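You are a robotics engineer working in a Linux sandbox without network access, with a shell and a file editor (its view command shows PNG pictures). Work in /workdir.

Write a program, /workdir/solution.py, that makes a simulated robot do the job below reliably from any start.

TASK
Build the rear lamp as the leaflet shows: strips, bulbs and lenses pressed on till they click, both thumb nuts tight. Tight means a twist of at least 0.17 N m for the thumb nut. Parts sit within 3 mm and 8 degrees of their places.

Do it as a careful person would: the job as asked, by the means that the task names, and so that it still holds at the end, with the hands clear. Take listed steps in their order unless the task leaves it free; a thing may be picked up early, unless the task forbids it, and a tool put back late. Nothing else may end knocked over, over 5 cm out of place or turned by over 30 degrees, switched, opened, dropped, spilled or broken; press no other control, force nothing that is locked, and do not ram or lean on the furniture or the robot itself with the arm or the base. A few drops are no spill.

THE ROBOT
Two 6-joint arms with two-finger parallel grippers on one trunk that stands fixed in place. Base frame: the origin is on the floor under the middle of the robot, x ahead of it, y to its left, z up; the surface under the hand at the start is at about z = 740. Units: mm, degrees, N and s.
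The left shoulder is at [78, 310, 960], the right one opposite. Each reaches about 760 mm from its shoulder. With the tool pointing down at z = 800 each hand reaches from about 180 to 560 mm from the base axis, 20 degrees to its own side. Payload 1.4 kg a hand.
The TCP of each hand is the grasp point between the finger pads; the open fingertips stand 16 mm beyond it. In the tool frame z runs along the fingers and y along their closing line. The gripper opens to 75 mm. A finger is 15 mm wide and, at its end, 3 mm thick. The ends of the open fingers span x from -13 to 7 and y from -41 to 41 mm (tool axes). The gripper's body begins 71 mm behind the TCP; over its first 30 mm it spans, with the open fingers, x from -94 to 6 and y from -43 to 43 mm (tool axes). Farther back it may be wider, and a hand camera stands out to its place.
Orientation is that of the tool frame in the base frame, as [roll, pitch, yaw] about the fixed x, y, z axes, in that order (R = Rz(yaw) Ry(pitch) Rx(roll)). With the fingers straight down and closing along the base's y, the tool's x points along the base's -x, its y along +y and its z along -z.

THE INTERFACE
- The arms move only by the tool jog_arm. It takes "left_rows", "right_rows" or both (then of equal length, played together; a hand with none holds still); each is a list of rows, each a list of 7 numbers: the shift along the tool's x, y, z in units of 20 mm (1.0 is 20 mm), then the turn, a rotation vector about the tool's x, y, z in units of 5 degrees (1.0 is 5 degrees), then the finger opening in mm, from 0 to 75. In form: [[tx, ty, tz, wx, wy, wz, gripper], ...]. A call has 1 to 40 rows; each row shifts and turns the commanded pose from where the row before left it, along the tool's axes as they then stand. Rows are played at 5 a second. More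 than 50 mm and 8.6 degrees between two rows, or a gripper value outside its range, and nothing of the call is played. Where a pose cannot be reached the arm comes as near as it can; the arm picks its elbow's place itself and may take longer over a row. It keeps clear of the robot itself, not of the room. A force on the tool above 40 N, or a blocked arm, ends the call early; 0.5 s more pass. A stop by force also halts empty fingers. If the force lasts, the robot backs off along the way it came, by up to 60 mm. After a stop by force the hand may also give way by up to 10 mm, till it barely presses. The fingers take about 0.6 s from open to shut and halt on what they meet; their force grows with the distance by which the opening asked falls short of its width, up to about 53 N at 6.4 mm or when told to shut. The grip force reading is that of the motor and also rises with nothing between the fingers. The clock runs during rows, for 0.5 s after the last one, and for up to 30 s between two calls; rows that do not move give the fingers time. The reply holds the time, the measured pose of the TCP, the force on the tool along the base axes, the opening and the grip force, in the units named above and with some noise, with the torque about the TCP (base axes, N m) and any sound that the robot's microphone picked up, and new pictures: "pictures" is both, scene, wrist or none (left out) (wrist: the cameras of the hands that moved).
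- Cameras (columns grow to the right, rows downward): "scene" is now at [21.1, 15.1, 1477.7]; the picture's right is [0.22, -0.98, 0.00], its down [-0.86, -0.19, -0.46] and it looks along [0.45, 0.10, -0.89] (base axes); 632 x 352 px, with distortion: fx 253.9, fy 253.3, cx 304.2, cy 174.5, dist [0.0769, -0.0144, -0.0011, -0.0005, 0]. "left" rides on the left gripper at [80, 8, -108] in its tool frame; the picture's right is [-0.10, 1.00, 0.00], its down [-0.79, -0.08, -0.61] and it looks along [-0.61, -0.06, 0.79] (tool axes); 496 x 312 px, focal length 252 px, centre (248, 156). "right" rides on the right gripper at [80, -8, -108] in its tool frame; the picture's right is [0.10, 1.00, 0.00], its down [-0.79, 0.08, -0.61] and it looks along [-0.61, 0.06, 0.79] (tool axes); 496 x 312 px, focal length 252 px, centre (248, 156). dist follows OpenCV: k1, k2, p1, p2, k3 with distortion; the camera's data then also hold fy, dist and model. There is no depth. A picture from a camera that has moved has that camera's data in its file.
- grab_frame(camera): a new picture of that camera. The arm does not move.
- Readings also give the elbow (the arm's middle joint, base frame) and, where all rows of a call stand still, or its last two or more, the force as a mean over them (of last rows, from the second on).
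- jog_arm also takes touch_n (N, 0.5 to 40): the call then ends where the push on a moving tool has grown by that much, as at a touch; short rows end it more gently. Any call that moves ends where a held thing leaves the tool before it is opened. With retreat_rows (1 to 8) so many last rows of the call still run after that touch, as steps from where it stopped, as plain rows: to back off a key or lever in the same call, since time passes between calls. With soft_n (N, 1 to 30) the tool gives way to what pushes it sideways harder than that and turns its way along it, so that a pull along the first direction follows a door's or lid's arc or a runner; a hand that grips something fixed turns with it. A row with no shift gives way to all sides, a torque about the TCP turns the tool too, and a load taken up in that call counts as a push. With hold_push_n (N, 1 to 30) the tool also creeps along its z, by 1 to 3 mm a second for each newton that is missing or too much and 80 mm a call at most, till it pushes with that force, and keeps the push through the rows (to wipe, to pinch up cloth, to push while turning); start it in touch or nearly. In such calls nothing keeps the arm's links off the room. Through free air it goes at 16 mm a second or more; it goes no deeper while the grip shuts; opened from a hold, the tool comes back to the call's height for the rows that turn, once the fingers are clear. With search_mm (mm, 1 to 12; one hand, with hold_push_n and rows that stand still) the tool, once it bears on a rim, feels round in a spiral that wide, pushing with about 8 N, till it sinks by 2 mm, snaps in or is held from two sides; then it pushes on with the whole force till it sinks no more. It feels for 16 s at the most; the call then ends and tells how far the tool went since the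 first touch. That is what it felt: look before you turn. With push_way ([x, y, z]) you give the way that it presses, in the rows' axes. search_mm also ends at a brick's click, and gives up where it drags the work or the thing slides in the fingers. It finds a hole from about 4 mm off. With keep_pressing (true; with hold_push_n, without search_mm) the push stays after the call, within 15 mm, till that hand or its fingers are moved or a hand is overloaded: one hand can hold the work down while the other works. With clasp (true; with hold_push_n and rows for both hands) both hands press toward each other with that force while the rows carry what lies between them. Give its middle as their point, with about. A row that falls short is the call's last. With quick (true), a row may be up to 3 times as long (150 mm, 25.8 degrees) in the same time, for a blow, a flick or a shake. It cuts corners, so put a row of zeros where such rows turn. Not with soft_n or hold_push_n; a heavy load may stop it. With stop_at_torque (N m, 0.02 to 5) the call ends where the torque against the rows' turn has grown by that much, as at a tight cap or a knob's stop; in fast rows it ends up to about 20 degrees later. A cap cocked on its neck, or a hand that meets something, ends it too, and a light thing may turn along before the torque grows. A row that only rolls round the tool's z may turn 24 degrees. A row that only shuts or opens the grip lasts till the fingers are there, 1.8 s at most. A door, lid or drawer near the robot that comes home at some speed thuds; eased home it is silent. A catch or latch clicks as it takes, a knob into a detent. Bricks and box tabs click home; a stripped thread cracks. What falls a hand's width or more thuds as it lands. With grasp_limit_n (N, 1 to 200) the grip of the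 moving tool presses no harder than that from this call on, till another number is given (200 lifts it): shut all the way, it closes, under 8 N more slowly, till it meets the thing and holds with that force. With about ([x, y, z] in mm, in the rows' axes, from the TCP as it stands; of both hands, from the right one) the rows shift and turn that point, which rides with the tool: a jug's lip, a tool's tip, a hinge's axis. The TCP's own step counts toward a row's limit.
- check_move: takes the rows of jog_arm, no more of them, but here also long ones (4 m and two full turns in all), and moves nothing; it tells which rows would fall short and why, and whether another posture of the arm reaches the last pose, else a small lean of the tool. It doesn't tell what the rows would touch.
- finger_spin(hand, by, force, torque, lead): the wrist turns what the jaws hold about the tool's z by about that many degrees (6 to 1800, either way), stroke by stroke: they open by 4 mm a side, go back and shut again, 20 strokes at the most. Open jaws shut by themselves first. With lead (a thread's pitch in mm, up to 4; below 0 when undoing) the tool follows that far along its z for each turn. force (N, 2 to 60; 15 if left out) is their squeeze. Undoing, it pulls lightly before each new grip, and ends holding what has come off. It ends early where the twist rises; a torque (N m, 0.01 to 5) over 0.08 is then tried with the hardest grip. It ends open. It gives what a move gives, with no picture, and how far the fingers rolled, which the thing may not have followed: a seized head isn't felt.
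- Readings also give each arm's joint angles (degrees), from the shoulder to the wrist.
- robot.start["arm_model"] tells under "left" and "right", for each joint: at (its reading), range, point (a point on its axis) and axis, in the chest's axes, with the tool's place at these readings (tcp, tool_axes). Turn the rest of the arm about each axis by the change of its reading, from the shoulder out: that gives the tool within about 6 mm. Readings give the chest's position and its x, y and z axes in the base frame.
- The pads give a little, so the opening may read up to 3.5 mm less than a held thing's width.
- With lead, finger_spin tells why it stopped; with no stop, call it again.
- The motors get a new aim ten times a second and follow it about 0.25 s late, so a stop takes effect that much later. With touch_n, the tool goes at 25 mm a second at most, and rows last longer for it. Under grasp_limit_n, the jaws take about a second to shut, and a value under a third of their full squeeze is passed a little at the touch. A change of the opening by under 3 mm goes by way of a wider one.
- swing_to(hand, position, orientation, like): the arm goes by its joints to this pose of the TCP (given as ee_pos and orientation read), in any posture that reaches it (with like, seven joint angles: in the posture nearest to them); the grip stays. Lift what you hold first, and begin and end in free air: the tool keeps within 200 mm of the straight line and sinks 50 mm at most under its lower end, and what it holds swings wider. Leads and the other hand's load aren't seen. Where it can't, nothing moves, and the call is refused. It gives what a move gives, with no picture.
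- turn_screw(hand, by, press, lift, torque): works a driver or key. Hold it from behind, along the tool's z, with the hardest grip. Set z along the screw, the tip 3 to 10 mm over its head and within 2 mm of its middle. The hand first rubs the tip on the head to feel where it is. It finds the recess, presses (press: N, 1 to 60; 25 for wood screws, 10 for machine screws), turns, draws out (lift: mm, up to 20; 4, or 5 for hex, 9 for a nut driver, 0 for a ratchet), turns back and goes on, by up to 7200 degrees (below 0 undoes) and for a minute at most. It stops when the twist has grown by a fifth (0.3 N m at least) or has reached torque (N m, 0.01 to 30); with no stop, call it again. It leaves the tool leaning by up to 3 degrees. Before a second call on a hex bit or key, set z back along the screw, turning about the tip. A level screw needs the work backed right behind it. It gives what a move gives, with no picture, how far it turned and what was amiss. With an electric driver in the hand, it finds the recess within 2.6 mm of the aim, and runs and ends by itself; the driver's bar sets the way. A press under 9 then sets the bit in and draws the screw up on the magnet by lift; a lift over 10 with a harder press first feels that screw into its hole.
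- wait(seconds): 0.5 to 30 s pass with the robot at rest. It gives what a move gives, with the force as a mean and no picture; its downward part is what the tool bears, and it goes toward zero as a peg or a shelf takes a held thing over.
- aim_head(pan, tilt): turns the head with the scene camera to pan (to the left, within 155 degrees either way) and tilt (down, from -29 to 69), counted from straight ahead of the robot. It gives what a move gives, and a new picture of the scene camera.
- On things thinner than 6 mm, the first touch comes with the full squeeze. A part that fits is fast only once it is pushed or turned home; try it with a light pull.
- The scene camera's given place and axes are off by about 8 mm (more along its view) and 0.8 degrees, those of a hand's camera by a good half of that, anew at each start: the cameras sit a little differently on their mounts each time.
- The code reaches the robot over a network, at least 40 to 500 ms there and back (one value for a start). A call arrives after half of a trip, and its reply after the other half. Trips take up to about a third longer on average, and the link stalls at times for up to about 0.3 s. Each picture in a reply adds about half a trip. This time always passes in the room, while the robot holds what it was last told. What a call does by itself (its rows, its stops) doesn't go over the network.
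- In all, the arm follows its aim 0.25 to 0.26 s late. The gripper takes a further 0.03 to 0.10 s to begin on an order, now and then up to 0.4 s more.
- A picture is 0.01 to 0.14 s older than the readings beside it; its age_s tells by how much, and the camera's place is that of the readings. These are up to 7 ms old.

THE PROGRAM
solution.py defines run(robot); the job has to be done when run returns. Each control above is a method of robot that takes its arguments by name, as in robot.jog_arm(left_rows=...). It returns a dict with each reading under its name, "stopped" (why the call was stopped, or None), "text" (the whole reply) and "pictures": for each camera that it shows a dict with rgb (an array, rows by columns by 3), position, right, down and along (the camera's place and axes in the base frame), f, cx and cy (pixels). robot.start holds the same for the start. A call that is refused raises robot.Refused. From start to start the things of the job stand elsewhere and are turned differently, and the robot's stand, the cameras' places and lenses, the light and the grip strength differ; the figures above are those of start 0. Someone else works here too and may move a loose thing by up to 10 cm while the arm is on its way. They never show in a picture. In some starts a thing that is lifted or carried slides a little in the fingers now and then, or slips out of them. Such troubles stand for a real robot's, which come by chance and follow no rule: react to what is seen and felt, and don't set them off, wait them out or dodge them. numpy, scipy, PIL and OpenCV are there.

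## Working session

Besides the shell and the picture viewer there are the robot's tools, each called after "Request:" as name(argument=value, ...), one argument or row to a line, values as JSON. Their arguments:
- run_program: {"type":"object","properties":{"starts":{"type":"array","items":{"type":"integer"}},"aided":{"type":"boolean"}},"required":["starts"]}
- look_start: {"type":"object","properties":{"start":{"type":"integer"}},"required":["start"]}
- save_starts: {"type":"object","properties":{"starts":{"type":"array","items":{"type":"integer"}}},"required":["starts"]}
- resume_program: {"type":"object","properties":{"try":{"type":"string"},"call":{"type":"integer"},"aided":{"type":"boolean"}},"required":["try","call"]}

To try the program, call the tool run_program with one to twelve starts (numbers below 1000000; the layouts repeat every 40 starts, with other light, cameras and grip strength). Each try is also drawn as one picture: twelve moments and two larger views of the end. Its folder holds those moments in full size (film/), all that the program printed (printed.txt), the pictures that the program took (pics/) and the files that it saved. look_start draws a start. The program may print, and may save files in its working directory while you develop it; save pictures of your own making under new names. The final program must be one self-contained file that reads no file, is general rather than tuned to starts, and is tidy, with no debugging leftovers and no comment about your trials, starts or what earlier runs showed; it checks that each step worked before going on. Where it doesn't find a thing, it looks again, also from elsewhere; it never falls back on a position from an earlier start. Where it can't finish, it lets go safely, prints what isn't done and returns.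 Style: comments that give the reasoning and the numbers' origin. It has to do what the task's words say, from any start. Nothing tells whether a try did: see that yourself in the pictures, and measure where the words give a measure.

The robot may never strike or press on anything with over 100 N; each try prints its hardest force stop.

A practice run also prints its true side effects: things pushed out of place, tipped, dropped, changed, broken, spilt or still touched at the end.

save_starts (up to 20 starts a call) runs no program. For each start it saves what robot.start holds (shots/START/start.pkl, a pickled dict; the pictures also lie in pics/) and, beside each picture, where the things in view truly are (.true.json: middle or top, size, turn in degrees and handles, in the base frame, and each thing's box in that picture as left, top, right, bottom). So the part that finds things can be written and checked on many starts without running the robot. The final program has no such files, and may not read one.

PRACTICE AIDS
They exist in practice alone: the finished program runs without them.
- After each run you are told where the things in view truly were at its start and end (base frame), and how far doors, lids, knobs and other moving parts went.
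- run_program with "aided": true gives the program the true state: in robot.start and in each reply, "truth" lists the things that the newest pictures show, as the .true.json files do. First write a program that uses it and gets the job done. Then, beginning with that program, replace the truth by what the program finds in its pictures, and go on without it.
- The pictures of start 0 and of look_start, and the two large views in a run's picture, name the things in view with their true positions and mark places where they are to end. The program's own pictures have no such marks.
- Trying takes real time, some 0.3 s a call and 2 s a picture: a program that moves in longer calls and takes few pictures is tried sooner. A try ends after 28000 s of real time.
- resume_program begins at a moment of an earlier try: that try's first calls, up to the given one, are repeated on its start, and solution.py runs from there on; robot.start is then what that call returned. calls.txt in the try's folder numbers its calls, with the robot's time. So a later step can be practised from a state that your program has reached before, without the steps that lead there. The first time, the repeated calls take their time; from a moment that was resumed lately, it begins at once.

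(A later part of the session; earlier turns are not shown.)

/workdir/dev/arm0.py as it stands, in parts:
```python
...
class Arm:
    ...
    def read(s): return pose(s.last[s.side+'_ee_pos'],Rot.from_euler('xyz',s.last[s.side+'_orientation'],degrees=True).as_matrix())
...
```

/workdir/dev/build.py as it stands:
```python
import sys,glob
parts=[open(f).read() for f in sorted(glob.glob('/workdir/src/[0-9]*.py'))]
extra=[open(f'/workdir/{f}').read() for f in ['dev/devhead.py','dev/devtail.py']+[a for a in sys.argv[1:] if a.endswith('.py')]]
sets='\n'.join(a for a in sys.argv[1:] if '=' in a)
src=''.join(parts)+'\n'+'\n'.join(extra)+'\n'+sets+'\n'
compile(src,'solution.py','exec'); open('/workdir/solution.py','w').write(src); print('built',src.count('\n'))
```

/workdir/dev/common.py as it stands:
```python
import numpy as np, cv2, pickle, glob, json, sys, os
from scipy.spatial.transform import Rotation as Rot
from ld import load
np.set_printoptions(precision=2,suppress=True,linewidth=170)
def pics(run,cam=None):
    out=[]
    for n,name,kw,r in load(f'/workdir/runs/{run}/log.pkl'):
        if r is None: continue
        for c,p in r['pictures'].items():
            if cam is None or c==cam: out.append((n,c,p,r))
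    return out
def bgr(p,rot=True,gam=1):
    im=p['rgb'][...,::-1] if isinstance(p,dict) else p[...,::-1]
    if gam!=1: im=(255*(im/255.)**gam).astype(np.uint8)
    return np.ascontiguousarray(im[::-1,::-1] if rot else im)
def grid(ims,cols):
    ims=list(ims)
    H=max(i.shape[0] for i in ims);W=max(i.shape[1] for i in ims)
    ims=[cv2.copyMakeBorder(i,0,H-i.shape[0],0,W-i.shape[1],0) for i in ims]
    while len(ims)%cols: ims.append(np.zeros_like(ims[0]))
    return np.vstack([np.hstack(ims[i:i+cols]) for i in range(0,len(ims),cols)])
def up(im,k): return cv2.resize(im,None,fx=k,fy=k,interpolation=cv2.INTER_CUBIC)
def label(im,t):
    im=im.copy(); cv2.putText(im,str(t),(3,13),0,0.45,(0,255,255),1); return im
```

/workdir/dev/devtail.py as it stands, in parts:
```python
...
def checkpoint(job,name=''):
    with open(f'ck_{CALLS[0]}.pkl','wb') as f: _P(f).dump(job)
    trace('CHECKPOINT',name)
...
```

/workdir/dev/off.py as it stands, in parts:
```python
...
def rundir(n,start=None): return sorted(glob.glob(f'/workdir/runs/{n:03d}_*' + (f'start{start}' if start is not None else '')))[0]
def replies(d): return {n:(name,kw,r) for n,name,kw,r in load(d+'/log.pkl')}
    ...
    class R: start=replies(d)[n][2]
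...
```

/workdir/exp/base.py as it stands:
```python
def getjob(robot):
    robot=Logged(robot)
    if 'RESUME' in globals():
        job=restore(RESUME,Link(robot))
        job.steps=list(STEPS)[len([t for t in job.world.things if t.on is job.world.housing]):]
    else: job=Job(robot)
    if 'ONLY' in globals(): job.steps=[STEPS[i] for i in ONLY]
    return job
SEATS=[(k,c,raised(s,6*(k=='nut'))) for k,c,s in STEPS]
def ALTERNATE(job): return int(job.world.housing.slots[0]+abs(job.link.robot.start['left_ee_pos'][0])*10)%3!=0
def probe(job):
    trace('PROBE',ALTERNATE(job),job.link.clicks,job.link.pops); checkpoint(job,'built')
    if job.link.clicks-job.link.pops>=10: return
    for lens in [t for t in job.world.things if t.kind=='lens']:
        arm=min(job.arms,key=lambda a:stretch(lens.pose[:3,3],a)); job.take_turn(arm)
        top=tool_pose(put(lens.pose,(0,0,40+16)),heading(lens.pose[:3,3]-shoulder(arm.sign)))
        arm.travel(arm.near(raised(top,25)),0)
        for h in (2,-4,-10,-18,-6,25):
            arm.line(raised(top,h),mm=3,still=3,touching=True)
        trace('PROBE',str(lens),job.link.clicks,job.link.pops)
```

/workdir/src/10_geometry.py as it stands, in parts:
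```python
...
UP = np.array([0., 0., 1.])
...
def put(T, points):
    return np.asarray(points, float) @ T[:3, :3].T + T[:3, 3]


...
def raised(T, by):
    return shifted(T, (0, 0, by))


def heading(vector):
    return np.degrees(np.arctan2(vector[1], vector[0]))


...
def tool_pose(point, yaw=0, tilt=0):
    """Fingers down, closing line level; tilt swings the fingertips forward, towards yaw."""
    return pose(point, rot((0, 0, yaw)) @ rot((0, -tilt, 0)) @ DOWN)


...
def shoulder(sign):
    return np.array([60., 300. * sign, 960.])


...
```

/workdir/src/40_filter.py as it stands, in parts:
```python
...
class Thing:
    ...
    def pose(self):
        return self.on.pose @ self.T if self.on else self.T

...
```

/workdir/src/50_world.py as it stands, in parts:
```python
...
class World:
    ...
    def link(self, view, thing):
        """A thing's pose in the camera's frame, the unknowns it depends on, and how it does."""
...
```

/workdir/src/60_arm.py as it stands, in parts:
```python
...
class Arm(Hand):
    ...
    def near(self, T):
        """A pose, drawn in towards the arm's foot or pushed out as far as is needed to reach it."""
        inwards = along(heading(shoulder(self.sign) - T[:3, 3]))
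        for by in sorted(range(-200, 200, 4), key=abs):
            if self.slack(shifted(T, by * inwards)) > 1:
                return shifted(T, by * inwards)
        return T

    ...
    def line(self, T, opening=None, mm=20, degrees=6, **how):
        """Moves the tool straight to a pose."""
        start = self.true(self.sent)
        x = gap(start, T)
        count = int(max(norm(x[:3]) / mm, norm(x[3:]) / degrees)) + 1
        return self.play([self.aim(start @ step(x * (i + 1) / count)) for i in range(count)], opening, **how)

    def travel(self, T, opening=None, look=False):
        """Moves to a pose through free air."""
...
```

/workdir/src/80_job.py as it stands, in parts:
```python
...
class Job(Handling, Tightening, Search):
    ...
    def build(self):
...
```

```bash
cd /workdir && cat src/75_search.py src/80_job.py; cat dev/devhead.py dev/devtail.py dev/off.py dev/ev.sh dev/tr.sh dev/ov.py dev/ed.py
```

```text
# ---------------------------------------------------------------- finding things

def covers(camera, places):
    """Which places a hand camera shows with room around them, clear of shut fingers and the plate."""
    x, y, z = put(inv(camera), places).T
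    ray = camera[:3, 3] - places
    passes = places + ray * (PLATE[:, 2].max() - TABLE) / ray[:, 2:]
    return (well_seen(camera, places, Hand.RANGE - 25) & (abs(x) < .8 * z) & (y > -.48 * z)
            & ((y < -.2 * z) | (abs(x) > .3 * z)) & (abs(passes[:, :2]) > PLATE.max(0)[:2] + 10).any(1))


class Search:
    def head_view(self, pan):
        view = View(self.link.call("aim_head", pan=float(pan), tilt=62)["pictures"]["scene"])
        robot = [PLATE] + [lump for arm in self.arms for lump in arm_lumps(arm.sign, arm.q)]
        view.paint(view.free, [put(inv(view.given), lump) for lump in robot], 0, 2)
        self.world.develop(view, self.head)
        return view

    def overview(self):
        """Finds housing, table and leaflet with the head's camera."""
        world, shape = self.world, SHAPES["housing", None]
        first = self.link.reply["head pan, tilt"][0]
        for pan in first + np.array([0, 35, -35, 70, -70]):
            view = self.head_view(pan)
            score, T = world.search(view, shape, pose(470 * along(pan) + TABLE * UP), 340, 14,
                                    range(0, 180, 10), world.unhidden(view, None))
            if score > .5:
                break
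        else:
            raise Trouble("the housing isn't in sight")
        view = self.head_view(heading(T[:3, 3]))
        free = world.unhidden(view, None)
        score, T = world.search(view, shape, T, 24, 3, np.r_[-8:9:2, 172:189:2], free)
        world.housing = world.add("housing", None, T)
        world.observe(view, world.housing, free, T, least=.3)
        # The table lies about as the housing does; its y axis points away from the robot.
        yaw = heading(T[:3, 3]) - 90
        T = pose(T[:3, 3], (0, 0, yaw + wrap(heading(T[:3, 0]) - yaw, 180)))
        # Within an arm's reach, the housing is in the table's near half.
        table, T = world.search(view, SHAPES["table", None], T @ pose((0, 130, 0)), 200, 15, range(-12, 13, 3), free)
        world.table = world.add("table", None, T)
        world.observe(view, world.table, free, least=.3)
        world.develop(view, self.head)
        leaflet, T = world.search(view, SHAPES["leaflet", None], world.table.T, 300, 10, range(-12, 13, 3), free)
        world.leaflet = world.add("leaflet", None, T)
        world.observe(view, world.leaflet, free, least=.1)
        world.discover(view, "bezel", None)
        trace("overview", score, table, leaflet, [(t.T[:2, 3], heading(t.T[:3, 0])) for t in world.things])

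    def calibrate(self, arm):
        """Finds the camera's place on the gripper, then the arm's errors from views of the housing."""
        world, housing = self.world, self.world.housing
        self.take_turn(arm)
        views = []
        for opening in (75, 45, 15):    # against the light wall and leaflet the dark fingers show best
            arm.travel(arm.polar(20, 300, 1150, 0, 55), opening, look=True)
            views.append(arm.view())
        arm.mount, share = arm.find_mount(views)
        trace("mount", arm.mount[:3, 3], share)
        way = housing.T[:3, 3] - shoulder(arm.sign)
        azimuth, radius = heading(way), norm(way[:2])
        for aside, short, z, turn, tilt in ((0, 80, 920, 0, 0), (0, 60, 870, 45, 10), (0, 60, 870, -45, 10),
                                            (15 * arm.sign, 120, 880, 0, 25)):
            # Closer to the arm's foot, a slanting hand would meet it.
            T = arm.polar(azimuth + aside, np.clip(radius - short, 200 + 5 * tilt, 400), z, turn, tilt)
            arm.travel(arm.near(T), 15, look=True)
            view = arm.view()
            doubt = world.doubt(view, housing)
            if doubt[:2].max() > 8:
                free = world.unhidden(view, housing, [])
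                _, T = world.search(view, housing.shape, housing.T, min(4 * doubt[:2].max() + 6, 70), 3,
                                    np.arange(-4, 5) * max(.7 * doubt[5], 1), free)
                world.observe(view, housing, free, T)
            else:
                world.scan(view, thorough=True)
        trace("errors", arm.error[:9])

    def places(self):
        """Where on the table a part could lie within the arms' reach."""
        world = self.world
        places = put(world.table.T, grid(*(np.arange(12 - half, half, 25) for half in TABLE_HALF), [0]))
        reach = np.min([norm((places - shoulder(arm.sign))[:, :2], axis=1) for arm in self.arms], 0)
        x, y, _ = put(inv(world.leaflet.T), places).T
        return places[(reach < 780) & ((y < 0) | (abs(x) > LEAFLET_HALF[0]))
                      & (distance(world.housing, places + 3 * UP) > 0)]

    def survey(self, arm, places, done, least):
        """Looks these places over, each time from where most of what is still unseen shows.

        It ends when done() or when no view is left that is worth least places.
        """
        self.surveys += 1       # each one looks from somewhat other points
        poses = [arm.polar(azimuth + 4 * (self.surveys % 4), radius, z, turn, tilt) for azimuth, radius, z, turn, tilt in
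                 product(range(-105, 121, 15), (240, 330, 420, 490), (930, 870), (-90, -50, 0, 50, 90), (0, 20))]
        sights = np.array([covers(T @ arm.mount, places) for T in poses])
        worth = np.ones(len(places))
        while not done():
            doubtful = sum(norm(places - thing.T[:3, 3], axis=1) < 25 for thing in self.world.loose() if thing.belief < 2)
            gains = sights @ (worth + 30 * doubtful * worth)
            order = (-gains / [800 + apart(T, arm.pose) for T in poses]).argsort()
            room = Room(self.world, arm, alone=True)
            best = next((i for i in order if gains[i] >= least and arm.slack(poses[i]) > 5
                         and room.clearance(arm.aim(poses[i]), 15) > 30), None)
            if best is None:
                return
            worth[sights[best]] *= .2
            sights[best] = False
            self.take_turn(arm)
            arm.travel(poses[best], 15, look=True)
            self.world.scan(arm.view(), thorough=True)
            trace("surveyed", gains[best], poses[best][:3, 3])

    def missing(self):
        """The sorts of parts of which too few have been seen twice."""
        things = [(thing.kind, thing.colour) for thing in self.world.things if thing.belief >= 2 or thing.on]
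        return [sort for sort, (number, _, _) in EVIDENT.items() if things.count(sort) < number and sort[0] != "rack"]

    def take_stock(self):
        """Calibrates each arm and lets it look over its side of the table."""
        places = self.places()
        reach = [norm(places - shoulder(arm.sign), axis=1) for arm in self.arms]
        for arm, own, other in zip(self.arms, reach, reach[::-1]):
            self.calibrate(arm)
            self.survey(arm, places[own < other + 40], lambda: not self.missing(), 25)
        for arm in self.arms[::-1]:
            self.survey(arm, places, lambda: not self.missing(), 6)

    def find(self, kind, colour, seat):
        """A loose part of this sort; if none is known, it is sought, first near where one went missing."""
        world = self.world

        def known():
            return [thing for thing in world.loose() if (thing.kind, thing.colour) == (kind, colour)]

        def done():
            return world.count(kind, colour) >= EVIDENT[kind, colour][0]

        places = self.places()
        if not done() and (kind, colour) in world.last_seen:
            spot = world.last_seen.pop((kind, colour))
            for arm in sorted(self.arms, key=lambda arm: norm(spot - shoulder(arm.sign))):
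                self.survey(arm, places[norm(places - spot, axis=1) < 140], done, 4)
        for arm in self.arms:
            self.survey(arm, places, known, 3)
        if not known():
            raise Trouble(f"no {colour or 'more'} {kind} is to be seen")
        return min(known(), key=lambda thing: (thing.belief < 2, apart(thing.T, world.housing.T @ seat)))


# ---------------------------------------------------------------- the job

def on_housing(place, height=0.):
    return pose((*place, DECK + height))


# The leaflet's steps in their order: kind, colour, and the seat in the housing's frame.
# The bezel rests on the lenses' flanges, the nuts on the bezel.
STEPS = ([("strip", None, on_housing(place)) for place in FRAMES]
         + [("cup", None, on_housing(place)) for place in SOCKETS]
         + [(kind, colour, on_housing(place)) for kind in ("bulb", "lens") for place, colour in zip(SOCKETS, LIGHTS)]
         + [("bezel", None, on_housing((0, SOCKETS[0][1]), 3.2))]
         + [("nut", None, on_housing(place, 11.8)) for place in STUDS])
THREAD = 6      # a nut slides onto its stud till it is this far above its seat


class Job(Handling, Tightening, Search):
    def __init__(self, robot):
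        self.link, self.world, self.head = Link(robot), World(), Head()
        self.world.filter.add(self.head, Head.SIGMAS)
        self.arms = left, right = [Arm(name, self.link, self.world) for name in ("left", "right")]
        left.other, right.other = right, left
        self.steps = list(STEPS)    # what is still to do
        self.idle = {}
        self.surveys = 0

    def free_hands(self):
        """After a trouble: sets down what a hand still holds, and draws the fingers back from the work."""
        for arm in self.arms:
            if arm.held:
                part = arm.held
                arm.line(arm.near(raised(arm.pose, 25)), mm=8)
                planner = Planner(self.world, self.arms, part)
                self.set_down(arm, planner.relay([(0, arm, inv(part.T))], self.world.housing.T, planner.holds)[2])
            elif arm.pose[2, 3] < TABLE + 100:
                arm.play([], arm.asked or arm.opening + 12, still=3)
                arm.line(arm.near(backed(arm.pose, 50)), mm=10)

    def persist(self, action, *arguments, tries=7):
        """Does a step, anew after each trouble."""
        for left in reversed(range(tries)):
            try:
                self.free_hands() if left < tries - 1 else None
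                return action(*arguments)
            except Trouble as trouble:
                print(f"{trouble}{'; trying again' if left else ''}")
                trace("TROUBLE", trouble)
                if not left:
                    raise

    def fit(self, kind, colour, seat):
        part = self.find(kind, colour, seat)
        self.insert(*self.bring(part, seat))
        return part

    def build(self):
        if not self.world.housing:
            for arm in self.arms:
                arm.play(between(arm.sign, arm.q, arm.aim(arm.home), 45, 8))
            self.overview()
            self.persist(self.take_stock)
            trace('things', [(str(t), t.belief, t.T[:3, 3].round().tolist()) for t in self.world.loose()], self.missing())
            checkpoint(self, "begun")
        while self.steps:
            kind, colour, seat = self.steps[0]
            part = self.persist(self.fit, kind, colour, raised(seat, THREAD * (kind == "nut")))
            if kind == "nut":
                self.persist(self.tighten, part, seat, bool(self.idle) or not ALTERNATE(self), tries=3)
                if len(self.idle) == 2 and ALTERNATE(self):
                    self.persist(self.tighten, next(iter(self.idle)), STEPS[-2][2], True, tries=3)
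            self.steps.pop(0)
            checkpoint(self, f"{part} on")

    def withdraw(self):
        self.free_hands()
        for arm in self.arms:
            arm.travel(arm.home)


def run(robot):
    job = getjob(robot)
    try:
        job.build()
        probe(job)
    except Trouble as trouble:
        print(f"Giving up: {trouble}.")
    try:
        job.persist(job.withdraw, tries=3)
    except Trouble:
        print("The hands couldn't be drawn clear.")
    if job.steps:
        print("Not done:", ", ".join(f"{colour} {kind}" if colour else kind for kind, colour, _ in job.steps))
    else:
        print("The lamp is built.")
# ---- development only
import pickle, os, time, sys
np.set_printoptions(precision=2,suppress=True,linewidth=170,legacy='1.25')
TRACE=[]; T0=time.time()
def trace(kind,*a):
    if kind=='observe':
        view,thing,x,share,count,surprise=a
        view.fits=getattr(view,'fits',[])+[(str(thing),x,share,count,surprise)]
        TRACE.append(f"   obs {view.eye.name[0]} {thing} n{count} sh{share:.2f} d{surprise:.1f} {x.round(1)}")
    else: TRACE.append(' '.join([kind]+[str(np.round(v,2)) if isinstance(v,(np.ndarray,float)) else str(v) for v in a]))
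    if LOG: LOG[0].write(f'{CALLS[0]:4d} '+TRACE[-1]+(f' [{time.time()-T0:.0f}s cpu {time.process_time():.0f} rss {__import__("resource").getrusage(0).ru_maxrss//1024}]' if kind=='CHECKPOINT' else '')+'\n'); LOG[0].flush()
LOG=[]; CALLS=[0]
# ---- development only: logging and checkpoints
class Logged:
    def __init__(s,robot):
        s._r=robot; s.start=robot.start; s.Refused=robot.Refused
        s._f=open('log.pkl','wb'); s._put('start',{},robot.start); LOG.append(open('trace.txt','w'))
    def _put(s,name,kw,r):
        pickle.dump((CALLS[0],name,kw,r),s._f); s._f.flush()
    def __getattr__(s,name):
        fn=getattr(s._r,name)
        def call(**kw):
            r=fn(**kw); CALLS[0]+=1; s._put(name,kw,r)
            odd=[l for l in r['text'].split('\n') if not l.startswith(('left_','right_','chest','head','t:','stops so far','hardest press')) and 'allow a turn' not in l]
            side='right' if 'right_rows' in kw or kw.get('hand')=='right' else 'left'
            opts={k:(round(v,2) if isinstance(v,float) else v) for k,v in kw.items() if not k.endswith('rows') and k!='pictures'}
            trace(f"{name} {side[0]} {len(kw.get(side+'_rows',[]))} {opts or ''} t={r.get('t')} p={r.get(side+'_ee_pos')} F={r.get(side+'_mean force',r.get(side+'_force'))} Mz={(r.get(side+'_wrist_torque') or [0,0,0])[2]} o={r.get(side+'_opening')} g={r.get(side+'_grip_force')}",*odd)
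            return r
        return call
class _P(pickle.Pickler):
    def persistent_id(s,o):
        if isinstance(o,type) and globals().get(o.__name__) is o: return ('c',o.__name__)
        if isinstance(o,Shape):
            for k,v in SHAPES.items():
                if v is o: return ('s',k)
        if isinstance(o,Link): return ('l',)
        if isinstance(o,View): return ('v',)
class _U(pickle.Unpickler):
    def persistent_load(s,p): return globals()[p[1]] if p[0]=='c' else SHAPES[p[1]] if p[0]=='s' else s.link if p[0]=='l' else None
def checkpoint(job,name=''):
    with open(f'ck_{CALLS[0]}.pkl','wb') as f: _P(f).dump(job)
    trace('CHECKPOINT',name)
def restore(path,link):
    with open(path,'rb') as f:
        u=_U(f); u.link=link; CALLS[0]=int(path.split('_')[-1][:-4]); return u.load()
def true_pose(t):
    return pose((*t['centre'][:2],t['centre'][2]-t['size'][2]/2),(0,0,t['yaw']))
def compare(job,part,seat):
    """estimated against true pose of a held part, relative to its seat"""
    checkpoint(job,f'{part} over')
    tr=job.link.reply.get('truth') or []
    H=[t for t in tr if t['name']=='lamp housing']
    if H: job.trueH=pose((*H[0]['centre'][:2],TABLE),(0,0,H[0]['yaw']))
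    if not hasattr(job,'trueH'): return
    H=job.trueH
    if abs(wrap(heading(H[:3,0])-heading(job.world.housing.T[:3,0])))>90: H=H@spin(180)
    E=inv(job.world.housing.T)@part.pose
    C=[inv(H)@true_pose(t) for t in tr if t['name'].endswith(part.kind)]
    if not C: return
    T=min(C,key=lambda T:norm(T[:3,3]-E[:3,3])); mid=put(E,(0,0,KINDS[part.kind].top/2))-UP*KINDS[part.kind].top/2
    if norm(T[:3,3]-E[:3,3])<20: trace('COMPARE',str(part),mid-T[:3,3],0. if part.round else wrap(heading(E[:3,0])-heading(T[:3,0]),180))
# offline access to a run: the built solution.py, a checkpoint and the log
import sys; sys.path.insert(0,'/workdir/dev')
exec(compile(open('/workdir/solution.py').read(),'/workdir/solution.py','exec'))
from common import pics,bgr,up,label,load,json,glob
from common import grid as montage
def rundir(n,start=None): return sorted(glob.glob(f'/workdir/runs/{n:03d}_*' + (f'start{start}' if start is not None else '')))[0]
def replies(d): return {n:(name,kw,r) for n,name,kw,r in load(d+'/log.pkl')}
def job_at(d,n):
    class R: start=replies(d)[n][2]
    return restore(f'{d}/ck_{n}.pkl',Link(R))
def canvas(view,k=2,gam=.7): return up(bgr(view.rgb.astype(np.uint8),False,gam),k)
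def dots(im,u,k=2,col=(0,255,0),r=12):
    for p in np.clip(u,-50,2000): cv2.circle(im,tuple(np.round(((p+.5)*k-.5)*16).astype(int).tolist()),r,col,-1,cv2.LINE_AA,4)
    return im
def overlay(job,arm,r,things=None,k=2,crop=None):
    v=View(r['pictures'][arm.name]); job.link.reply=r; v.joints=arm.q; v.opening=arm.opening; v.eye=arm
    im=cv2.resize(canvas(v,1,.7),None,fx=k,fy=k,interpolation=cv2.INTER_CUBIC)
    for t in things or job.world.things:
        if t.kind in('table',): continue
        M=inv(arm.camera(v))@t.pose
        dots(im,v.outline(t.shape,M,v.free)[1],k,(0,255,0) if t.on is not arm else (255,255,0),int(6*k))
    if crop is not None:
        c=v.pixels(put(inv(arm.mount),(0,0,16))).round().astype(int); a,b=crop
        im=im[max(0,k*(c[1]-b)):k*(c[1]+b),max(0,k*(c[0]-a)):k*(c[0]+a)]
    return im
#!/bin/bash
# ev.sh RUN START FROM TO : the events of a run on one line
awk -v a=${3:-0} -v b=${4:-9999} '$1>=a && $1<=b' runs/$(printf %03d $1)_start$2/trace.txt | grep -E "TROUBLE|plan|CHECKPOINT|heard" | sed -E 's/jog_arm.*heard:/~/; s/CHECKPOINT/CK/; s/\[[0-9]*s cpu.*//; s/stopped in.*//; s/\.[0-9]*//g; s/ +/ /g; s/ 7[34][0-9] ?\]/]/g' | awk '{printf "%s;", $0} END {print ""}' | cut -c1-${W:-1500}
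#!/bin/bash
# tr.sh RUN START FROM TO [grep pattern]
awk -v a=$3 -v b=$4 '$1>=a && $1<=b' runs/$(printf %03d $1)_start$2/trace.txt | grep -E "${5:-.}" | sed -E 's/ (Mz|g)=[-0-9.]+//g; s/jog_arm //; s/ +/ /g' | cut -c1-${W:-200}
# ov.py RUN START CK call call ... : overlay of the world at checkpoint CK on the pictures of these calls
exec(open('/workdir/dev/off.py').read())
run,start,ck,*calls=map(int,sys.argv[1:])
d=rundir(run,start); R=replies(d); job=job_at(d,ck); ims=[]
for n in calls:
    r=R[n][2]
    for name in r['pictures']:
        if name=='scene': continue
        arm=job.arms[name=='right']
        im=overlay(job,arm,r,k=2); im=cv2.resize(im,(640,403),interpolation=cv2.INTER_AREA)
        cv2.putText(im,f"{n} age {r['pictures'][name].get('age_s')}",(4,14),0,.5,(0,255,255),1); ims.append(im)
while len(ims)%2: ims.append(0*ims[0])
cv2.imwrite('/workdir/v/a.png',np.vstack([np.hstack(ims[i:i+2]) for i in range(0,len(ims),2)]))
def sub(f,a,b,n=1):
    f='/workdir/src/'+f if '/' not in f else f
    s=open(f).read(); assert s.count(a)>=1,(f,a); open(f,'w').write(s.replace(a,b,n))
def cut(f,a,b,new):
    """replace from the text a up to (not including) the text b"""
    f='/workdir/src/'+f if '/' not in f else f
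    s=open(f).read(); i=s.index(a); j=s.index(b,i) if b else len(s); open(f,'w').write(s[:i]+new+s[j:])
```

```bash
cd /workdir && grep -E "PROBE|pop|snap" runs/033_start130/trace.txt | sed -E 's/ (Mz|g)=[-0-9.]+//g' | cut -c1-200; ls runs/033_start130 | head -80 | tr '\n' ' '; cat runs/033_start130/printed.txt; grep -E "twist|run down|stroke|^ *[0-9]+ nut" runs/033_start130/trace.txt | tr '\n' ';' | cut -c1-1500
```

```text
  47 jog_arm l 5  t=131.2 p=[392.3, 318.6, 785.1] F=[1.61, 0.11, 9.12] o=22.8 heard: snap
  62 jog_arm l 5  t=162.4 p=[390.8, 124.2, 788.6] F=[-1.06, 0.87, 4.78] o=22.8 heard: snap
 152 jog_arm l 5  t=353.7 p=[445.6, 335.5, 795.0] F=[-4.31, -0.42, 8.64] o=16.8 heard: snap
 170 jog_arm l 5  t=386.9 p=[448.4, 261.8, 797.0] F=[-0.71, 0.96, 9.98] o=16.6 heard: snap
 187 jog_arm l 5  t=418.5 p=[448.8, 187.0, 797.0] F=[-2.33, 0.42, 6.3] o=16.6 heard: snap
 220 jog_arm l 5  t=495.6 p=[447.1, 111.6, 797.1] F=[-3.45, 1.42, 3.4] o=16.8 heard: snap
 238 jog_arm l 5  t=530.5 p=[450.9, 333.9, 799.7] F=[-1.24, 0.37, 3.28] o=51.8 heard: snap
 256 jog_arm l 5  t=567.4 p=[448.6, 261.3, 799.7] F=[0.19, -0.97, 1.29] o=51.6 heard: snap
 274 jog_arm l 5  t=603.9 p=[449.8, 185.7, 798.9] F=[0.43, 0.19, 3.3] o=52.0 heard: snap
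 292 jog_arm l 5  t=642.5 p=[451.2, 110.3, 796.5] F=[2.42, -0.79, 2.62] o=51.6 heard: snap
 434 jog_arm l 28 {'stop_at_torque': 0.08} t=1115.9 p=[453.0, 50.4, 795.6] F=[1.4, -1.9, 0.6] o=22.8 heard: pop
 438 jog_arm l 28 {'stop_at_torque': 0.08} t=1133.8 p=[451.9, 48.5, 796.4] F=[1.6, 0.4, 0.3] o=22.8 heard: pop, pop, pop stopped in row 22 (left hand): the torque grew by the amount asked; the command
 487 jog_arm l 3  t=1210.1 p=[454.6, 400.1, 798.1] F=[-1.88, -0.86, 1.88] o=22.8 heard: snap, snap, snap, snap
 488 wait l 0 {'seconds': 0.5} t=1211.4 p=[454.6, 400.0, 798.1] F=[-2.14, -0.88, 1.8] o=22.8 heard: pop, pop, pop, pop
 517 jog_arm l 3  t=1251.4 p=[454.8, 400.1, 797.8] F=[-1.88, -0.29, 1.09] o=22.4 heard: snap, snap, snap, snap
 518 wait l 0 {'seconds': 0.5} t=1252.7 p=[454.8, 400.2, 797.7] F=[-2.38, -0.46, 1.75] o=22.4 heard: pop, pop, pop, pop
 522 PROBE True 18 12
 525 jog_arm l 6  t=1266.7 p=[451.6, 335.1, 818.8] F=[4.35, 0.39, 6.53] o=0.0 heard: snap
 526 jog_arm l 6  t=1268.8 p=[451.2, 335.0, 817.4] F=[3.67, 0.32, 15.45] o=0.0 heard: snap, snap, snap
 527 jog_arm l 6  t=1270.8 p=[448.9, 334.2, 815.0] F=[1.9, 0.84, 25.04] o=0.0 heard: pop, pop, pop
 529 PROBE orange lens 22 15
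 532 jog_arm l 5  t=1283.1 p=[449.7, 187.2, 818.8] F=[3.01, -0.83, 6.25] o=0.0 heard: snap
 534 jog_arm l 6  t=1287.2 p=[448.9, 188.2, 815.8] F=[0.64, -0.39, 24.25] o=0.0 heard: snap, snap
 535 jog_arm l 8  t=1289.6 p=[449.3, 187.4, 818.3] F=[0.9, 0.17, 8.36] o=0.0 heard: pop, pop
 536 jog_arm l 14  t=1293.3 p=[450.5, 187.3, 843.8] F=[0.4, 0.02, -0.92] o=0.0 heard: pop
 536 PROBE white lens 25 18
 539 jog_arm l 6  t=1299.6 p=[450.3, 262.8, 818.5] F=[1.23, -0.48, 6.18] o=0.0 heard: snap
 543 PROBE red lens 26 18
 545 jog_arm l 13  t=1314.4 p=[450.3, 111.1, 819.7] F=[2.77, -0.89, 2.14] o=0.0 heard: snap
 550 PROBE red lens 27 18
calls.txt ck_100.pkl ck_108.pkl ck_118.pkl ck_127.pkl ck_136.pkl ck_147.pkl ck_156.pkl ck_165.pkl ck_174.pkl ck_183.pkl ck_191.pkl ck_216.pkl ck_224.pkl ck_232.pkl ck_242.pkl ck_250.pkl ck_260.pkl ck_268.pkl ck_278.pkl ck_286.pkl ck_296.pkl ck_304.pkl ck_320.pkl ck_328.pkl ck_35.pkl ck_381.pkl ck_389.pkl ck_44.pkl ck_51.pkl ck_522.pkl ck_59.pkl ck_66.pkl ck_74.pkl ck_83.pkl ck_91.pkl film film.png log.pkl pics printed.txt solution.py trace.txt The lamp is built.
 337 stroke left 30 0.0; 379 run down 0.04; 381 nut True [0. 0. 0. 0. 0. 0.]; 398 stroke left 29 0.0; 440 run down 0.04; 443 twist 0.04; 445 twist 0.04; 447 twist 0.03; 449 twist 0.04; 451 twist 0.04; 453 twist 0.08; 455 twist 0.11; 457 twist 0.1; 459 twist 0.08; 461 twist 0.16; 463 twist 0.14; 465 twist 0.16; 467 twist 0.2; 469 twist 0.22; 471 twist 0.28; 473 twist 0.23; 477 nut True [0. 0. 0. 0. 0. 0.]; 477 stroke left 30 0.0; 482 twist 0.04; 484 twist 0.03; 486 twist 0.02; 488 twist 0.07; 490 twist 0.08; 492 twist 0.04; 494 twist 0.15; 496 twist 0.12; 498 twist 0.18; 500 twist 0.16; 502 twist 0.24; 504 twist 0.22; 506 twist 0.16; 508 twist 0.11; 510 twist 0.08; 512 twist 0.14; 514 twist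 0.23; 516 twist 0.26; 518 twist 0.28; 522 nut True [0. 0. 0. 0. 0. 0.];
```

```bash
cd /workdir && for s in 124 145 156 130 127 147 139 46; do echo "== $s"; W=1400 dev/ev.sh 33 $s | sed -E 's/[0-9]+ CK [a-z ]+ over ;//g'; done
```

```text
== 124
 36 CK begun ; 36 plan strip left direct 0 [452 521];  48 ~ snap; 52 CK strip on ; 52 plan strip left direct 0 [ 277 -130];  67 ~ snap; 68 ~ pop; 70 ~ snap; 75 CK strip on ; 75 plan cup left direct 0 [359 534];  93 CK cup on ; 93 plan cup left direct 0 [434 620];  110 CK cup on ; 110 plan cup right relay 10 [ 554 -204]; 124 plan cup left direct 0 [239 -24];  143 CK cup on ; 143 plan cup right direct 20 [ 460 -266];  161 CK cup on ; 161 plan orange bulb left direct 40 [ 535 -103];  178 ~ snap ; 183 CK orange bulb on ; 183 plan red bulb left direct 30 [510 220];  196 ~ snap; 200 CK red bulb on ; 200 plan white bulb left direct 30 [294 220];  213 ~ snap; 217 CK white bulb on ; 217 plan red bulb left direct 20 [508 169];  230 ~ snap; 234 CK red bulb on ; 234 plan orange lens left direct 0 [504 345];  248 ~ snap; 252 CK orange lens on ; 252 plan red lens left direct 0 [232 481];     315 TROUBLE the red lens doesn't go in; 323 plan red lens left direct 0 [340 525];     386 TROUBLE the red lens 
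== 145
 33 CK begun ; 33 plan strip left direct 0 [330 67];  45 ~ snap; 49 CK strip on ; 49 plan strip left drag 47 [505 784] [406 701]; 62 plan strip left direct 20 [412 705];  73 ~ snap; 77 CK strip on ; 77 plan cup left direct 30 [561 622];  94 CK cup on ; 94 plan cup left drag 56 [656 684] [556 601]; 108 plan cup left direct 30 [559 601];  125 CK cup on ; 125 plan cup left direct 0 [391 -74];  142 CK cup on ; 142 plan cup left direct 40 [ 559 -122];   167 CK cup on ; 167 plan orange bulb left direct 30 [621 157];  181 ~ snap; 185 CK orange bulb on ; 185 plan red bulb left direct 30 [407 18];  198 ~ snap; 202 CK red bulb on ; 202 plan white bulb left direct 30 [ 349 -199];  216 ~ snap; 220 CK white bulb on ; 220 plan red bulb left direct 30 [267 -22];  234 ~ snap; 238 CK red bulb on ; 238 plan orange lens left direct 20 [471 648];  253 ~ snap; 257 CK orange lens on ; 257 plan red lens left direct 40 [655 526];     327 TROUBLE the red lens doesn't go in; 329 ~ pop, pop; 336 plan red lens left direct 0 [319 51];   376 CK
== 156
 74 CK begun ; 74 plan strip left direct 0 [377 513];  85 ~ snap; 89 CK strip on ; 89 plan strip left direct 10 [376 -97];  100 ~ snap; 104 CK strip on ; 104 plan cup left direct 20 [620 399];  121 CK cup on ; 121 plan cup left direct 20 [575 93]; 123 TROUBLE the cup isn't where it was; 126 plan cup left direct 0 [522 531];  144 CK cup on ; 144 plan cup left direct 30 [ 383 -196];  161 CK cup on ; 161 plan cup left relay 40 [660 96];  179 CK cup on ; 179 plan orange bulb left direct 30 [400 -7];  193 ~ snap; 197 CK orange bulb on ; 197 plan red bulb left direct 30 [284 25];  210 ~ snap; 214 CK red bulb on ; 214 plan white bulb left direct 30 [543 23];  228 ~ snap; 232 CK white bulb on ; 232 plan red bulb right direct 30 [ 623 -159]; 247 plan red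 bulb right direct 30 [293 29];  260 ~ snap; 264 CK red bulb on ; 264 plan orange lens left drag 64 [695 676] [595 592]; 278 plan orange lens left direct 30 [598 597];  292 ~ snap; 296 CK orange lens on ; 296 plan red lens left direct 20 [624 252];     356 TROUBLE the red lens doesn't go in; 365 plan red lens left direct 0 [366 502];
== 130
 35 CK begun ; 35 plan strip left direct 20 [499 655];  47 ~ snap; 51 CK strip on ; 51 plan strip left direct 20 [ 330 -166];  62 ~ snap; 66 CK strip on ; 66 plan cup left direct 0 [579 345];  83 CK cup on ; 83 plan cup left direct 0 [524 543];  100 CK cup on ; 100 plan cup left direct 0 [249 -31];  118 CK cup on ; 118 plan cup right direct 30 [ 390 -309];  136 CK cup on ; 136 plan orange bulb left direct 40 [ 548 -107];  152 ~ snap; 156 CK orange bulb on ; 156 plan red bulb left direct 30 [292 254];  170 ~ snap; 174 CK red bulb on ; 174 plan white bulb left direct 30 [344 204];  187 ~ snap; 191 CK white bulb on ; 191 plan red bulb right direct 30 [322 120]; 206 plan red bulb left direct 30 [341 103];  220 ~ snap; 224 CK red bulb on ; 224 plan orange lens left direct 0 [428 485];  238 ~ snap; 242 CK orange lens on ; 242 plan red lens left direct 0 [260 629];  256 ~ snap; 260 CK red lens on ; 260 plan white lens left direct 0 [302 523];  274 ~ snap; 278 CK white lens on ; 278 plan red lens left direct 10 [389 677];  292 ~ snap; 296 CK red lens on ; 296 plan bezel left direct 0 [273 206]; 304 CK b
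== 127
 39 CK begun ; 39 plan strip left direct 0 [275 513]; 42 TROUBLE the strip isn't where it was; 44 plan strip left direct 20 [ 379 -123];  55 ~ snap; 59 CK strip on ; 59 plan strip left direct 0 [276 606];  70 ~ snap; 74 CK strip on ; 74 plan cup left direct 20 [609 331];  91 CK cup on ; 91 plan cup left direct 0 [462 486];     123 TROUBLE the cup doesn't go in; 131 plan cup left direct 0 [364 424];  148 CK cup on ; 148 plan cup right relay 20 [ 575 -163]; 162 plan cup left direct 0 [290 0];  180 CK cup on ; 180 plan cup left direct 30 [ 335 -239];  197 CK cup on ; 197 plan orange bulb left direct 30 [583 166];  211 ~ snap; 215 CK orange bulb on ; 215 plan red bulb left direct 30 [638 105];   237 ~ snap; 241 CK red bulb on ; 241 plan white bulb right direct 47 [634 -46];  257 ~ snap; 261 CK white bulb on ; 261 plan red bulb left direct 30 [494 -65];       308 TROUBLE the red bulb doesn't go in; 316 plan red bulb left direct 30 [271 -9];  330 ~ snap; 334 CK red bulb on ;
== 147
 91 CK begun ; 91 plan strip left direct 0 [223 587];  102 ~ snap; 106 CK strip on ; 106 plan strip right direct 0 [ 361 -345];  118 ~ snap; 122 CK strip on ; 124 plan cup left direct 0 [516 408];  141 CK cup on ; 141 plan cup left direct 30 [ 482 -110];  157 CK cup on ; 157 plan cup left direct 0 [ 292 -172];  175 CK cup on ; 175 plan cup left direct 0 [433 437];  192 CK cup on ; 192 plan orange bulb left direct 30 [ 282 -246];       241 TROUBLE the orange bulb doesn't go in; 249 plan orange bulb left direct 30 [392 400];  262 ~ snap; 266 CK orange bulb on ; 266 plan red bulb right direct 30 [286 68];  281 ~ snap; 285 CK red bulb on ; 285 plan white bulb left direct 30 [499 24];  300 ~ snap; 304 CK white bulb on ; 304 plan red bulb left direct 30 [ 224 -289]; 307 TROUBLE the fingers don't get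 to the red bulb; 309 plan red bulb right direct 30 [ 224 -289];  323 ~ snap; 327 CK red bulb on ; 327 plan orange lens left direct 0 [310 414];  342 ~ snap; 346 CK orange lens on ; 346 plan red lens left direct 0 [507 282]
== 139
 68 CK begun ; 68 plan strip left direct 0 [314 527];  82 ~ snap ; 87 CK strip on ; 87 plan strip right direct 0 [ 392 -170];  99 ~ snap; 103 CK strip on ; 103 plan cup left direct 20 [614 264];  121 CK cup on ; 121 plan cup right relay 10 [ 560 -158]; 135 plan cup left direct 0 [ 290 -124];  154 CK cup on ; 154 plan cup left drag 56 [779 304] [657 348]; 159 TROUBLE the fingers missed the cup; 161 plan cup left drag 56 [779 304] [657 348]; 162 TROUBLE the cup isn't where it was; 162 TROUBLE the cup is out of the hands' reach; 162 TROUBLE the cup is out of the hands' reach; 162 TROUBLE the cup is out of the hands' reach; 162 TROUBLE the cup is out of the hands' reach; 162 TROUBLE the cup is out of the hands' reach;
== 46
 33 CK begun ; 33 plan strip left direct 0 [331 -46];  45 ~ snap; 49 CK strip on ; 49 plan strip left direct 0 [298 668];  60 ~ snap; 64 CK strip on ; 64 plan cup left direct 0 [351 40];  81 CK cup on ; 81 plan cup left relay 47 [668 27];   105 CK cup on ; 105 plan cup left direct 0 [419 627]; 106 TROUBLE the cup isn't where it was; 109 plan cup left direct 30 [495 680];   132 CK cup on ; 132 plan cup left direct 0 [344 605];  150 CK cup on ; 150 plan orange bulb left direct 30 [ 374 -143];  163 ~ snap; 167 CK orange bulb on ; 167 plan red bulb left direct 30 [402 23];  180 ~ snap; 184 CK red bulb on ; 184 plan white bulb right relay 47 [667 -49]; 199 plan white bulb left direct 30 [264 -1];  213 ~ snap; 217 CK white bulb on ; 217 plan red bulb left direct 47 [619 -67];       265 TROUBLE the red bulb doesn't go in; 273 plan red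 bulb left direct 30 [315 46]; 275 TROUBLE the red bulb doesn't show clearly; 277 plan red bulb left direct 30 [315 46]; 279 TROUBLE the red bulb isn't where it was; 287 plan red bulb left direct 30 [326 19]; 289 TROUBLE th
```

```bash
cd /workdir && cat > dev/tmp.py <<'E'
exec(open('/workdir/dev/off.py').read())
d=rundir(33,130); R=replies(d)
last={}
for n in sorted(R):
    if n<285: continue
    tr=R[n][2].get('truth') or []
    if not R[n][2]['pictures']: continue
    s=[]
    for t in tr:
        if any(k in t['name'] for k in('lens','bezel','nut','housing')):
            key=t['name']+str(round(t['centre'][1]/70))
            v=(tuple(t['centre']),t['yaw'],tuple(t['size']))
            if last.get(key)!=v and t['centre'][2]>750 and (abs(t['centre'][0]-450)<60): s.append(f"{t['name'][:8]}{t['centre']} y{t['yaw']} h{t['size'][2]}"); last[key]=v
    if s: print(n,'; '.join(s))
print([t for t in R[522][2].get('truth',[])][:3] or [t for t in R[521][2].get('truth',[])][:3])
E
OMP_NUM_THREADS=1 python dev/tmp.py | cut -c1-520; dev/tr.sh 33 124 66 71
```

```text
285 lamp hou[433.0, 223.0, 764.0] y-89.0 h49.0; orange l[450.0, 334.0, 784.0] y-118.0 h40.0; red lens[451.0, 260.0, 784.0] y-82.0 h40.0; clear le[452.0, 186.0, 784.0] y66.0 h40.0; red lens[450.0, 114.0, 834.0] y13.0 h40.0
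286 red lens[452.0, 114.0, 804.0] y12.0 h40.0
296 red lens[452.0, 112.0, 784.0] y12.0 h40.0
303 bezel[449.0, 225.0, 833.0] y-90.0 h9.0
304 bezel[452.0, 223.0, 814.0] y-90.0 h9.0
320 bezel[451.0, 224.0, 772.0] y-89.0 h9.0
327 thumb nu[449.0, 397.0, 836.0] y-160.0 h15.0
328 thumb nu[451.0, 397.0, 805.0] y-160.0 h15.0
337 lamp hou[433.0, 223.0, 764.0] y-90.0 h49.0; thumb nu[450.0, 398.0, 789.0] y-162.0 h15.0
381 lamp hou[434.0, 223.0, 764.0] y-90.0 h49.0; bezel[452.0, 224.0, 772.0] y-89.0 h9.0; orange l[451.0, 334.0, 784.0] y-118.0 h40.0; red lens[452.0, 260.0, 784.0] y-82.0 h40.0; thumb nu[451.0, 398.0, 783.0] y-158.0 h15.0
398 bezel[451.0, 224.0, 772.0] y-90.0 h9.0; red lens[451.0, 260.0, 784.0] y-82.0 h40.0; clear le[452.0, 186.0, 784.0] y65.0 h40.0
477 bezel[452.0, 224.0, 771.0] y-90.0 h9.0
522 orange l[452.0, 334.0, 784.0] y-119.0 h40.0; red lens[452.0, 260.0, 784.0] y-81.0 h40.0; thumb nu[452.0, 398.0, 783.0] y171.0 h15.0
[{'name': 'lamp housing', 'centre': [434.0, 223.0, 764.0], 'size': [390.0, 124.0, 49.0], 'yaw': -90.0, 'tilt': 0, 'foot_top_z': [740.0, 789.0]}, {'name': 'reflector cup', 'centre': [452.0, 334.0, 771.0], 'size': [43.0, 43.0, 15.0], 'yaw': -78.0, 'tilt': 0, 'foot_top_z': [764.0, 779.0]}, {'name': 'reflector cup', 'centre': [452.0, 261.0, 771.0], 'size': [43.0, 43.0, 15.0], 'yaw': -74.0, 'tilt': 0, 'foot_top_z': [764.0, 779.0]}]
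 66 wait l 0 {'seconds': 0.6} t=160.0 p=[347.3, 151.8, 783.5] F=[-0.37, -0.14, 2.76] o=23.0
 66 felt [ 0.53 -0.4 0.18 0.11 -0.15 0.09] 2.76 False
 67 l 2 t=161.0 p=[347.3, 151.8, 783.5] F=[-0.2, 0.1, 2.0] o=23.0 heard: snap
 68 l 2 t=162.2 p=[347.6, 151.8, 783.5] F=[-0.69, 0.01, 1.46] o=29.9 heard: pop
 69 l 1 t=162.9 p=[347.1, 152.7, 785.2] F=[0.2, -0.3, -1.5] o=29.9
 70 l 2 t=164.1 p=[347.4, 152.4, 785.6] F=[-0.62, 0.62, -0.28] o=23.0 heard: snap
 71 l 6 t=165.8 p=[347.1, 152.5, 784.2] F=[2.2, -2.54, 11.39] o=23.0
 71 lower -3.82 [ 0.67 -0.12 -1.21 0.01 -0.24 0.09] 11.39
```

```bash
cd /workdir && for d in runs/*; do n=$(grep -c "pop" $d/trace.txt 2>/dev/null); if [ "${n:-0}" -gt 0 ]; then echo "$d: $(grep -E 'heard.*(pop)' $d/trace.txt | sed -E 's/^ *([0-9]+) .*heard:/\1/; s/stopped.*//' | tr '\n' ';' | cut -c1-250) twists:$(grep -c twist $d/trace.txt)"; fi; done; grep -l "run down" runs/*/trace.txt
```

```text
runs/026_start0: 391 pop; twists:0
runs/027_start0: 389 pop;463 pop, pop, pop ;466 pop;485 pop;488 pop, pop; twists:28
runs/033_start124: 68 pop; twists:0
runs/033_start130: 434 pop;438 pop, pop, pop ;488 pop, pop, pop, pop;518 pop, pop, pop, pop;527 pop, pop, pop;535 pop, pop;536 pop; twists:35
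runs/033_start145: 329 pop, pop;519 pop; twists:0
runs/033_start130/trace.txt
```

```bash
cd /workdir && W=170 dev/tr.sh 27 0 335 520 "pop|snap|twist|stopped|CHECK" | sed -E 's/ p=\[[^]]*\]//; s/stopped in row.*/STOP/' | tr '\n' ';' | cut -c1-3500; echo; W=230 dev/tr.sh 33 130 428 442; W=200 dev/tr.sh 33 145 325 331;  W=200 dev/tr.sh 33 145 516 521
```

```text
 367 l 29 {'stop_at_torque': 0.08} t=809.2 F=[2.7, 0.1, 2.3] o=23.0 STOP; 372 twist 0.04; 374 twist 0.06; 376 twist 0.07; 378 twist 0.12; 380 twist 0.1; 382 twist 0.12; 384 twist 0.13; 386 twist 0.18; 388 twist 0.16; 389 l 3 t=838.3 F=[-0.6, -0.56, 0.4] o=22.2 heard: pop; 390 twist 0.22; 392 twist 0.17; 394 twist 0.25; 396 twist 0.28; 398 twist 0.22; 400 twist 0.34; 404 CHECKPOINT nut on [479s cpu 4]; 413 CHECKPOINT nut over [495s cpu 6]; 463 l 28 {'stop_at_torque': 0.08} t=1060.8 F=[3.1, -2.5, 0.2] o=23.2 heard: pop, pop, pop STOP; 464 l 2 t=1062.1 F=[3.28, -2.73, 0.27] o=30.0 heard: snap; 466 l 2 {'grasp_limit_n': 45} t=1068.6 F=[3.94, -3.11, 0.62] o=22.2 heard: pop; 468 twist 0.04; 470 twist 0.07; 472 twist 0.04; 474 twist 0.07; 476 twist 0.1; 478 twist 0.12; 480 twist 0.15; 482 twist 0.2; 484 wait l 0 {'seconds': 0.5} t=1090.7 F=[-2.58, 2.28, 0.28] o=22.2 heard: snap; 484 twist 0.18; 485 l 3 t=1092.0 F=[4.1, -3.63, 0.7] o=22.2 heard: pop; 486 twist 0.2; 487 l 3 t=1094.4 F=[4.77, -4.04, 0.09] o=22.2 heard: snap, snap; 488 wait l 0 {'seconds': 0.5} t=1095.6 F=[3.35, -2.79, 0.47] o=22.2 heard: pop, pop; 488 twist 0.26; 490 twist 0.26; 492 twist 0.28; 496 CHECKPOINT nut on [829s cpu 8];

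 428 l 29 t=1088.3 p=[454.6, 48.8, 798.9] F=[3.8, -2.2, -0.8] o=30.8
 429 l 2 {'grasp_limit_n': 15} t=1090.1 p=[455.2, 48.6, 799.9] F=[0.68, -0.1, 0.58] o=23.2
 430 l 28 {'stop_at_torque': 0.08} t=1097.4 p=[452.8, 50.5, 796.4] F=[3.2, -2.9, 1.8] o=23.2
 431 l 2 t=1098.8 p=[454.0, 50.4, 796.4] F=[-1.93, 1.11, 0.04] o=30.0
 432 l 29 t=1105.5 p=[455.5, 48.9, 798.3] F=[5.1, -2.2, -1.8] o=30.0
 433 l 2 {'grasp_limit_n': 15} t=1107.1 p=[455.8, 48.7, 799.2] F=[-0.59, 0.29, 0.04] o=22.8
 434 l 28 {'stop_at_torque': 0.08} t=1115.9 p=[453.0, 50.4, 795.6] F=[1.4, -1.9, 0.6] o=22.8 heard: pop
 435 l 2 t=1117.4 p=[452.7, 51.0, 795.5] F=[1.5, -1.15, -0.45] o=30.8
 436 l 29 t=1124.0 p=[455.3, 49.1, 798.9] F=[4.9, -2.2, -1.3] o=30.8
 437 l 2 {'grasp_limit_n': 15} t=1125.8 p=[455.4, 48.6, 799.6] F=[-0.1, 0.44, -0.06] o=23.2
 438 l 28 {'stop_at_torque': 0.08} t=1133.8 p=[451.9, 48.5, 796.4] F=[1.6, 0.4, 0.3] o=22.8 heard: pop, pop, pop stopped in row 22 (left hand): the torque grew by the amount asked; the commanded pose is now the measured one
 439 l 2 t=1135.0 p=[452.2, 48.7, 796.5] F=[-1.5, 0.68, -0.19] o=30.8
 440 l 22 t=1140.2 p=[454.4, 49.2, 797.6] F=[-0.2, 0.4, -0.5] o=30.8
 440 run down 0.04
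 441 l 2 {'grasp_limit_n': 45} t=1141.7 p=[455.0, 48.4, 797.6] F=[2.31, -1.04, -0.17] o=22.8
 442 l 3 t=1143.1 p=[455.2, 48.6, 797.8] F=[-3.56, 1.4, -1.89] o=22.8
 325 l 3 {'hold_push_n': 26, 'search_mm': 4, 'push_way': [0.8970073756471548, -0.009716265617399945, 0.44190877137374845]} t=662.2 p=[512.5, 324.1, 807.4] F=[-0.77, 1.15, 9.54] o=51.9 the left tool we
 325 felt [ 9.51 2.75 -7.02 3.51 -9.4 1.33] 9.54 False
 326 l 2 t=663.1 p=[512.0, 323.9, 808.1] F=[7.0, 2.2, 4.3] o=51.9
 327 l 5 t=664.7 p=[502.7, 322.2, 812.7] F=[3.2, 1.3, -0.3] o=51.9
 327 TROUBLE the red lens doesn't go in
 328 l 2 t=665.7 p=[494.8, 321.0, 814.5] F=[3.1, 2.0, -1.1] o=51.9
 329 l 16 t=670.6 p=[286.5, 44.6, 813.8] F=[-1.4, 1.9, 1.3] o=51.9 heard: pop, pop
 329 obs l housing n0 sh0.00 d0.0 [0. 0. 0. 0. 0. 0.]
 329 obs l red lens n69 sh0.68 d2.6 [-4.7 -1. 1.5 -0.9 6.3 -0.4]
 329 obs l red lens n69 sh0.70 d1.0 [-6. -1.1 1.2 -1. 7.4 -0.5]
 330 l 8 t=672.9 p=[304.7, 47.1, 790.2] F=[-1.12, 1.23, 9.06] o=51.9
 331 l 6 t=674.1 p=[310.7, 48.3, 790.2] F=[0.0, -0.1, 6.3] o=51.9 stopped in row 4 (left hand): the force on the tool passed its limit at 48 N (the readings are from after the stop); the commanded pos
 516 wait l 0 {'seconds': 0.6} t=1104.3 p=[474.8, 317.5, 810.2] F=[-0.19, -0.64, 2.91] o=51.6
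 516 felt [-3.87 -7.24 9.52 -1.1 0.9 0.49] 2.91 False
 517 l 2 t=1105.3 p=[474.9, 317.5, 810.2] F=[-2.2, -0.8, 1.9] o=51.6
 518 l 2 t=1106.2 p=[474.9, 317.9, 817.9] F=[0.8, -0.6, -1.2] o=51.6
 519 l 2 t=1107.2 p=[476.2, 322.3, 819.8] F=[3.4, -0.8, -0.4] o=51.6 heard: pop
 519 obs l housing n80 sh0.73 d1.4 [-0.4 0.1 0.5 -0. -0. -0.2]
 519 obs l red lens n76 sh0.70 d0.3 [-0.1 0. 0.2 -0.1 -0. -0.2]
 519 obs l red lens n76 sh0.71 d0.2 [-0.1 0. 0.2 -0.2 -0.1 -0.6]
 519 CHECKPOINT red lens over [1758s cpu 57 rss 128]
 520 l 4 t=1108.7 p=[478.0, 323.3, 821.8] F=[-3.32, -1.57, 0.05] o=51.6
 521 l 6 t=1110.5 p=[477.2, 321.2, 817.2] F=[0.85, -3.86, 0.75] o=51.6 heard: snap
 521 lower 15 [-0.74 -4.93 15.95 -1.52 0.12 0.31] 0.75
```

```bash
cd /workdir && cat > exp/e13.py <<'E'
def poke(job,arm,point,most,stepmm=3):
    top=tool_pose(point+16*UP,heading(point-shoulder(arm.sign)))
    arm.travel(arm.near(raised(top,25)),0)
    arm.line(raised(top,3),mm=8,still=3); h=3; out=[]
    while arm.push<most and h>-25:
        h-=stepmm; c,p=job.link.clicks,job.link.pops
        arm.line(raised(top,h),mm=1.6,still=3,touching=True)
        out.append(f"{arm.pose[2,3]-top[2,3]:.1f}/{arm.push:.0f}"+'S'*(job.link.clicks-c)+'P'*(job.link.pops-p))
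    c,p=job.link.clicks,job.link.pops
    arm.line(raised(top,25),mm=4,touching=True)
    print(' '.join(out),'S'*(job.link.clicks-c)+'P'*(job.link.pops-p))
def run(robot):
    job=getjob(robot); arm=job.arms[0]
    for lens in [t for t in job.world.things if t.kind=='lens']:
        poke(job,arm,put(lens.pose,(0,0,40)),24,4)
    checkpoint(job,'poked')
    job.build()
    print(job.link.clicks,job.link.pops)
def ALTERNATE(job): return True
E
python dev/build.py exp/base.py exp/e13.py "RESUME='/workdir/runs/033_start130/ck_296.pkl'"
```

```text
built 2237
```

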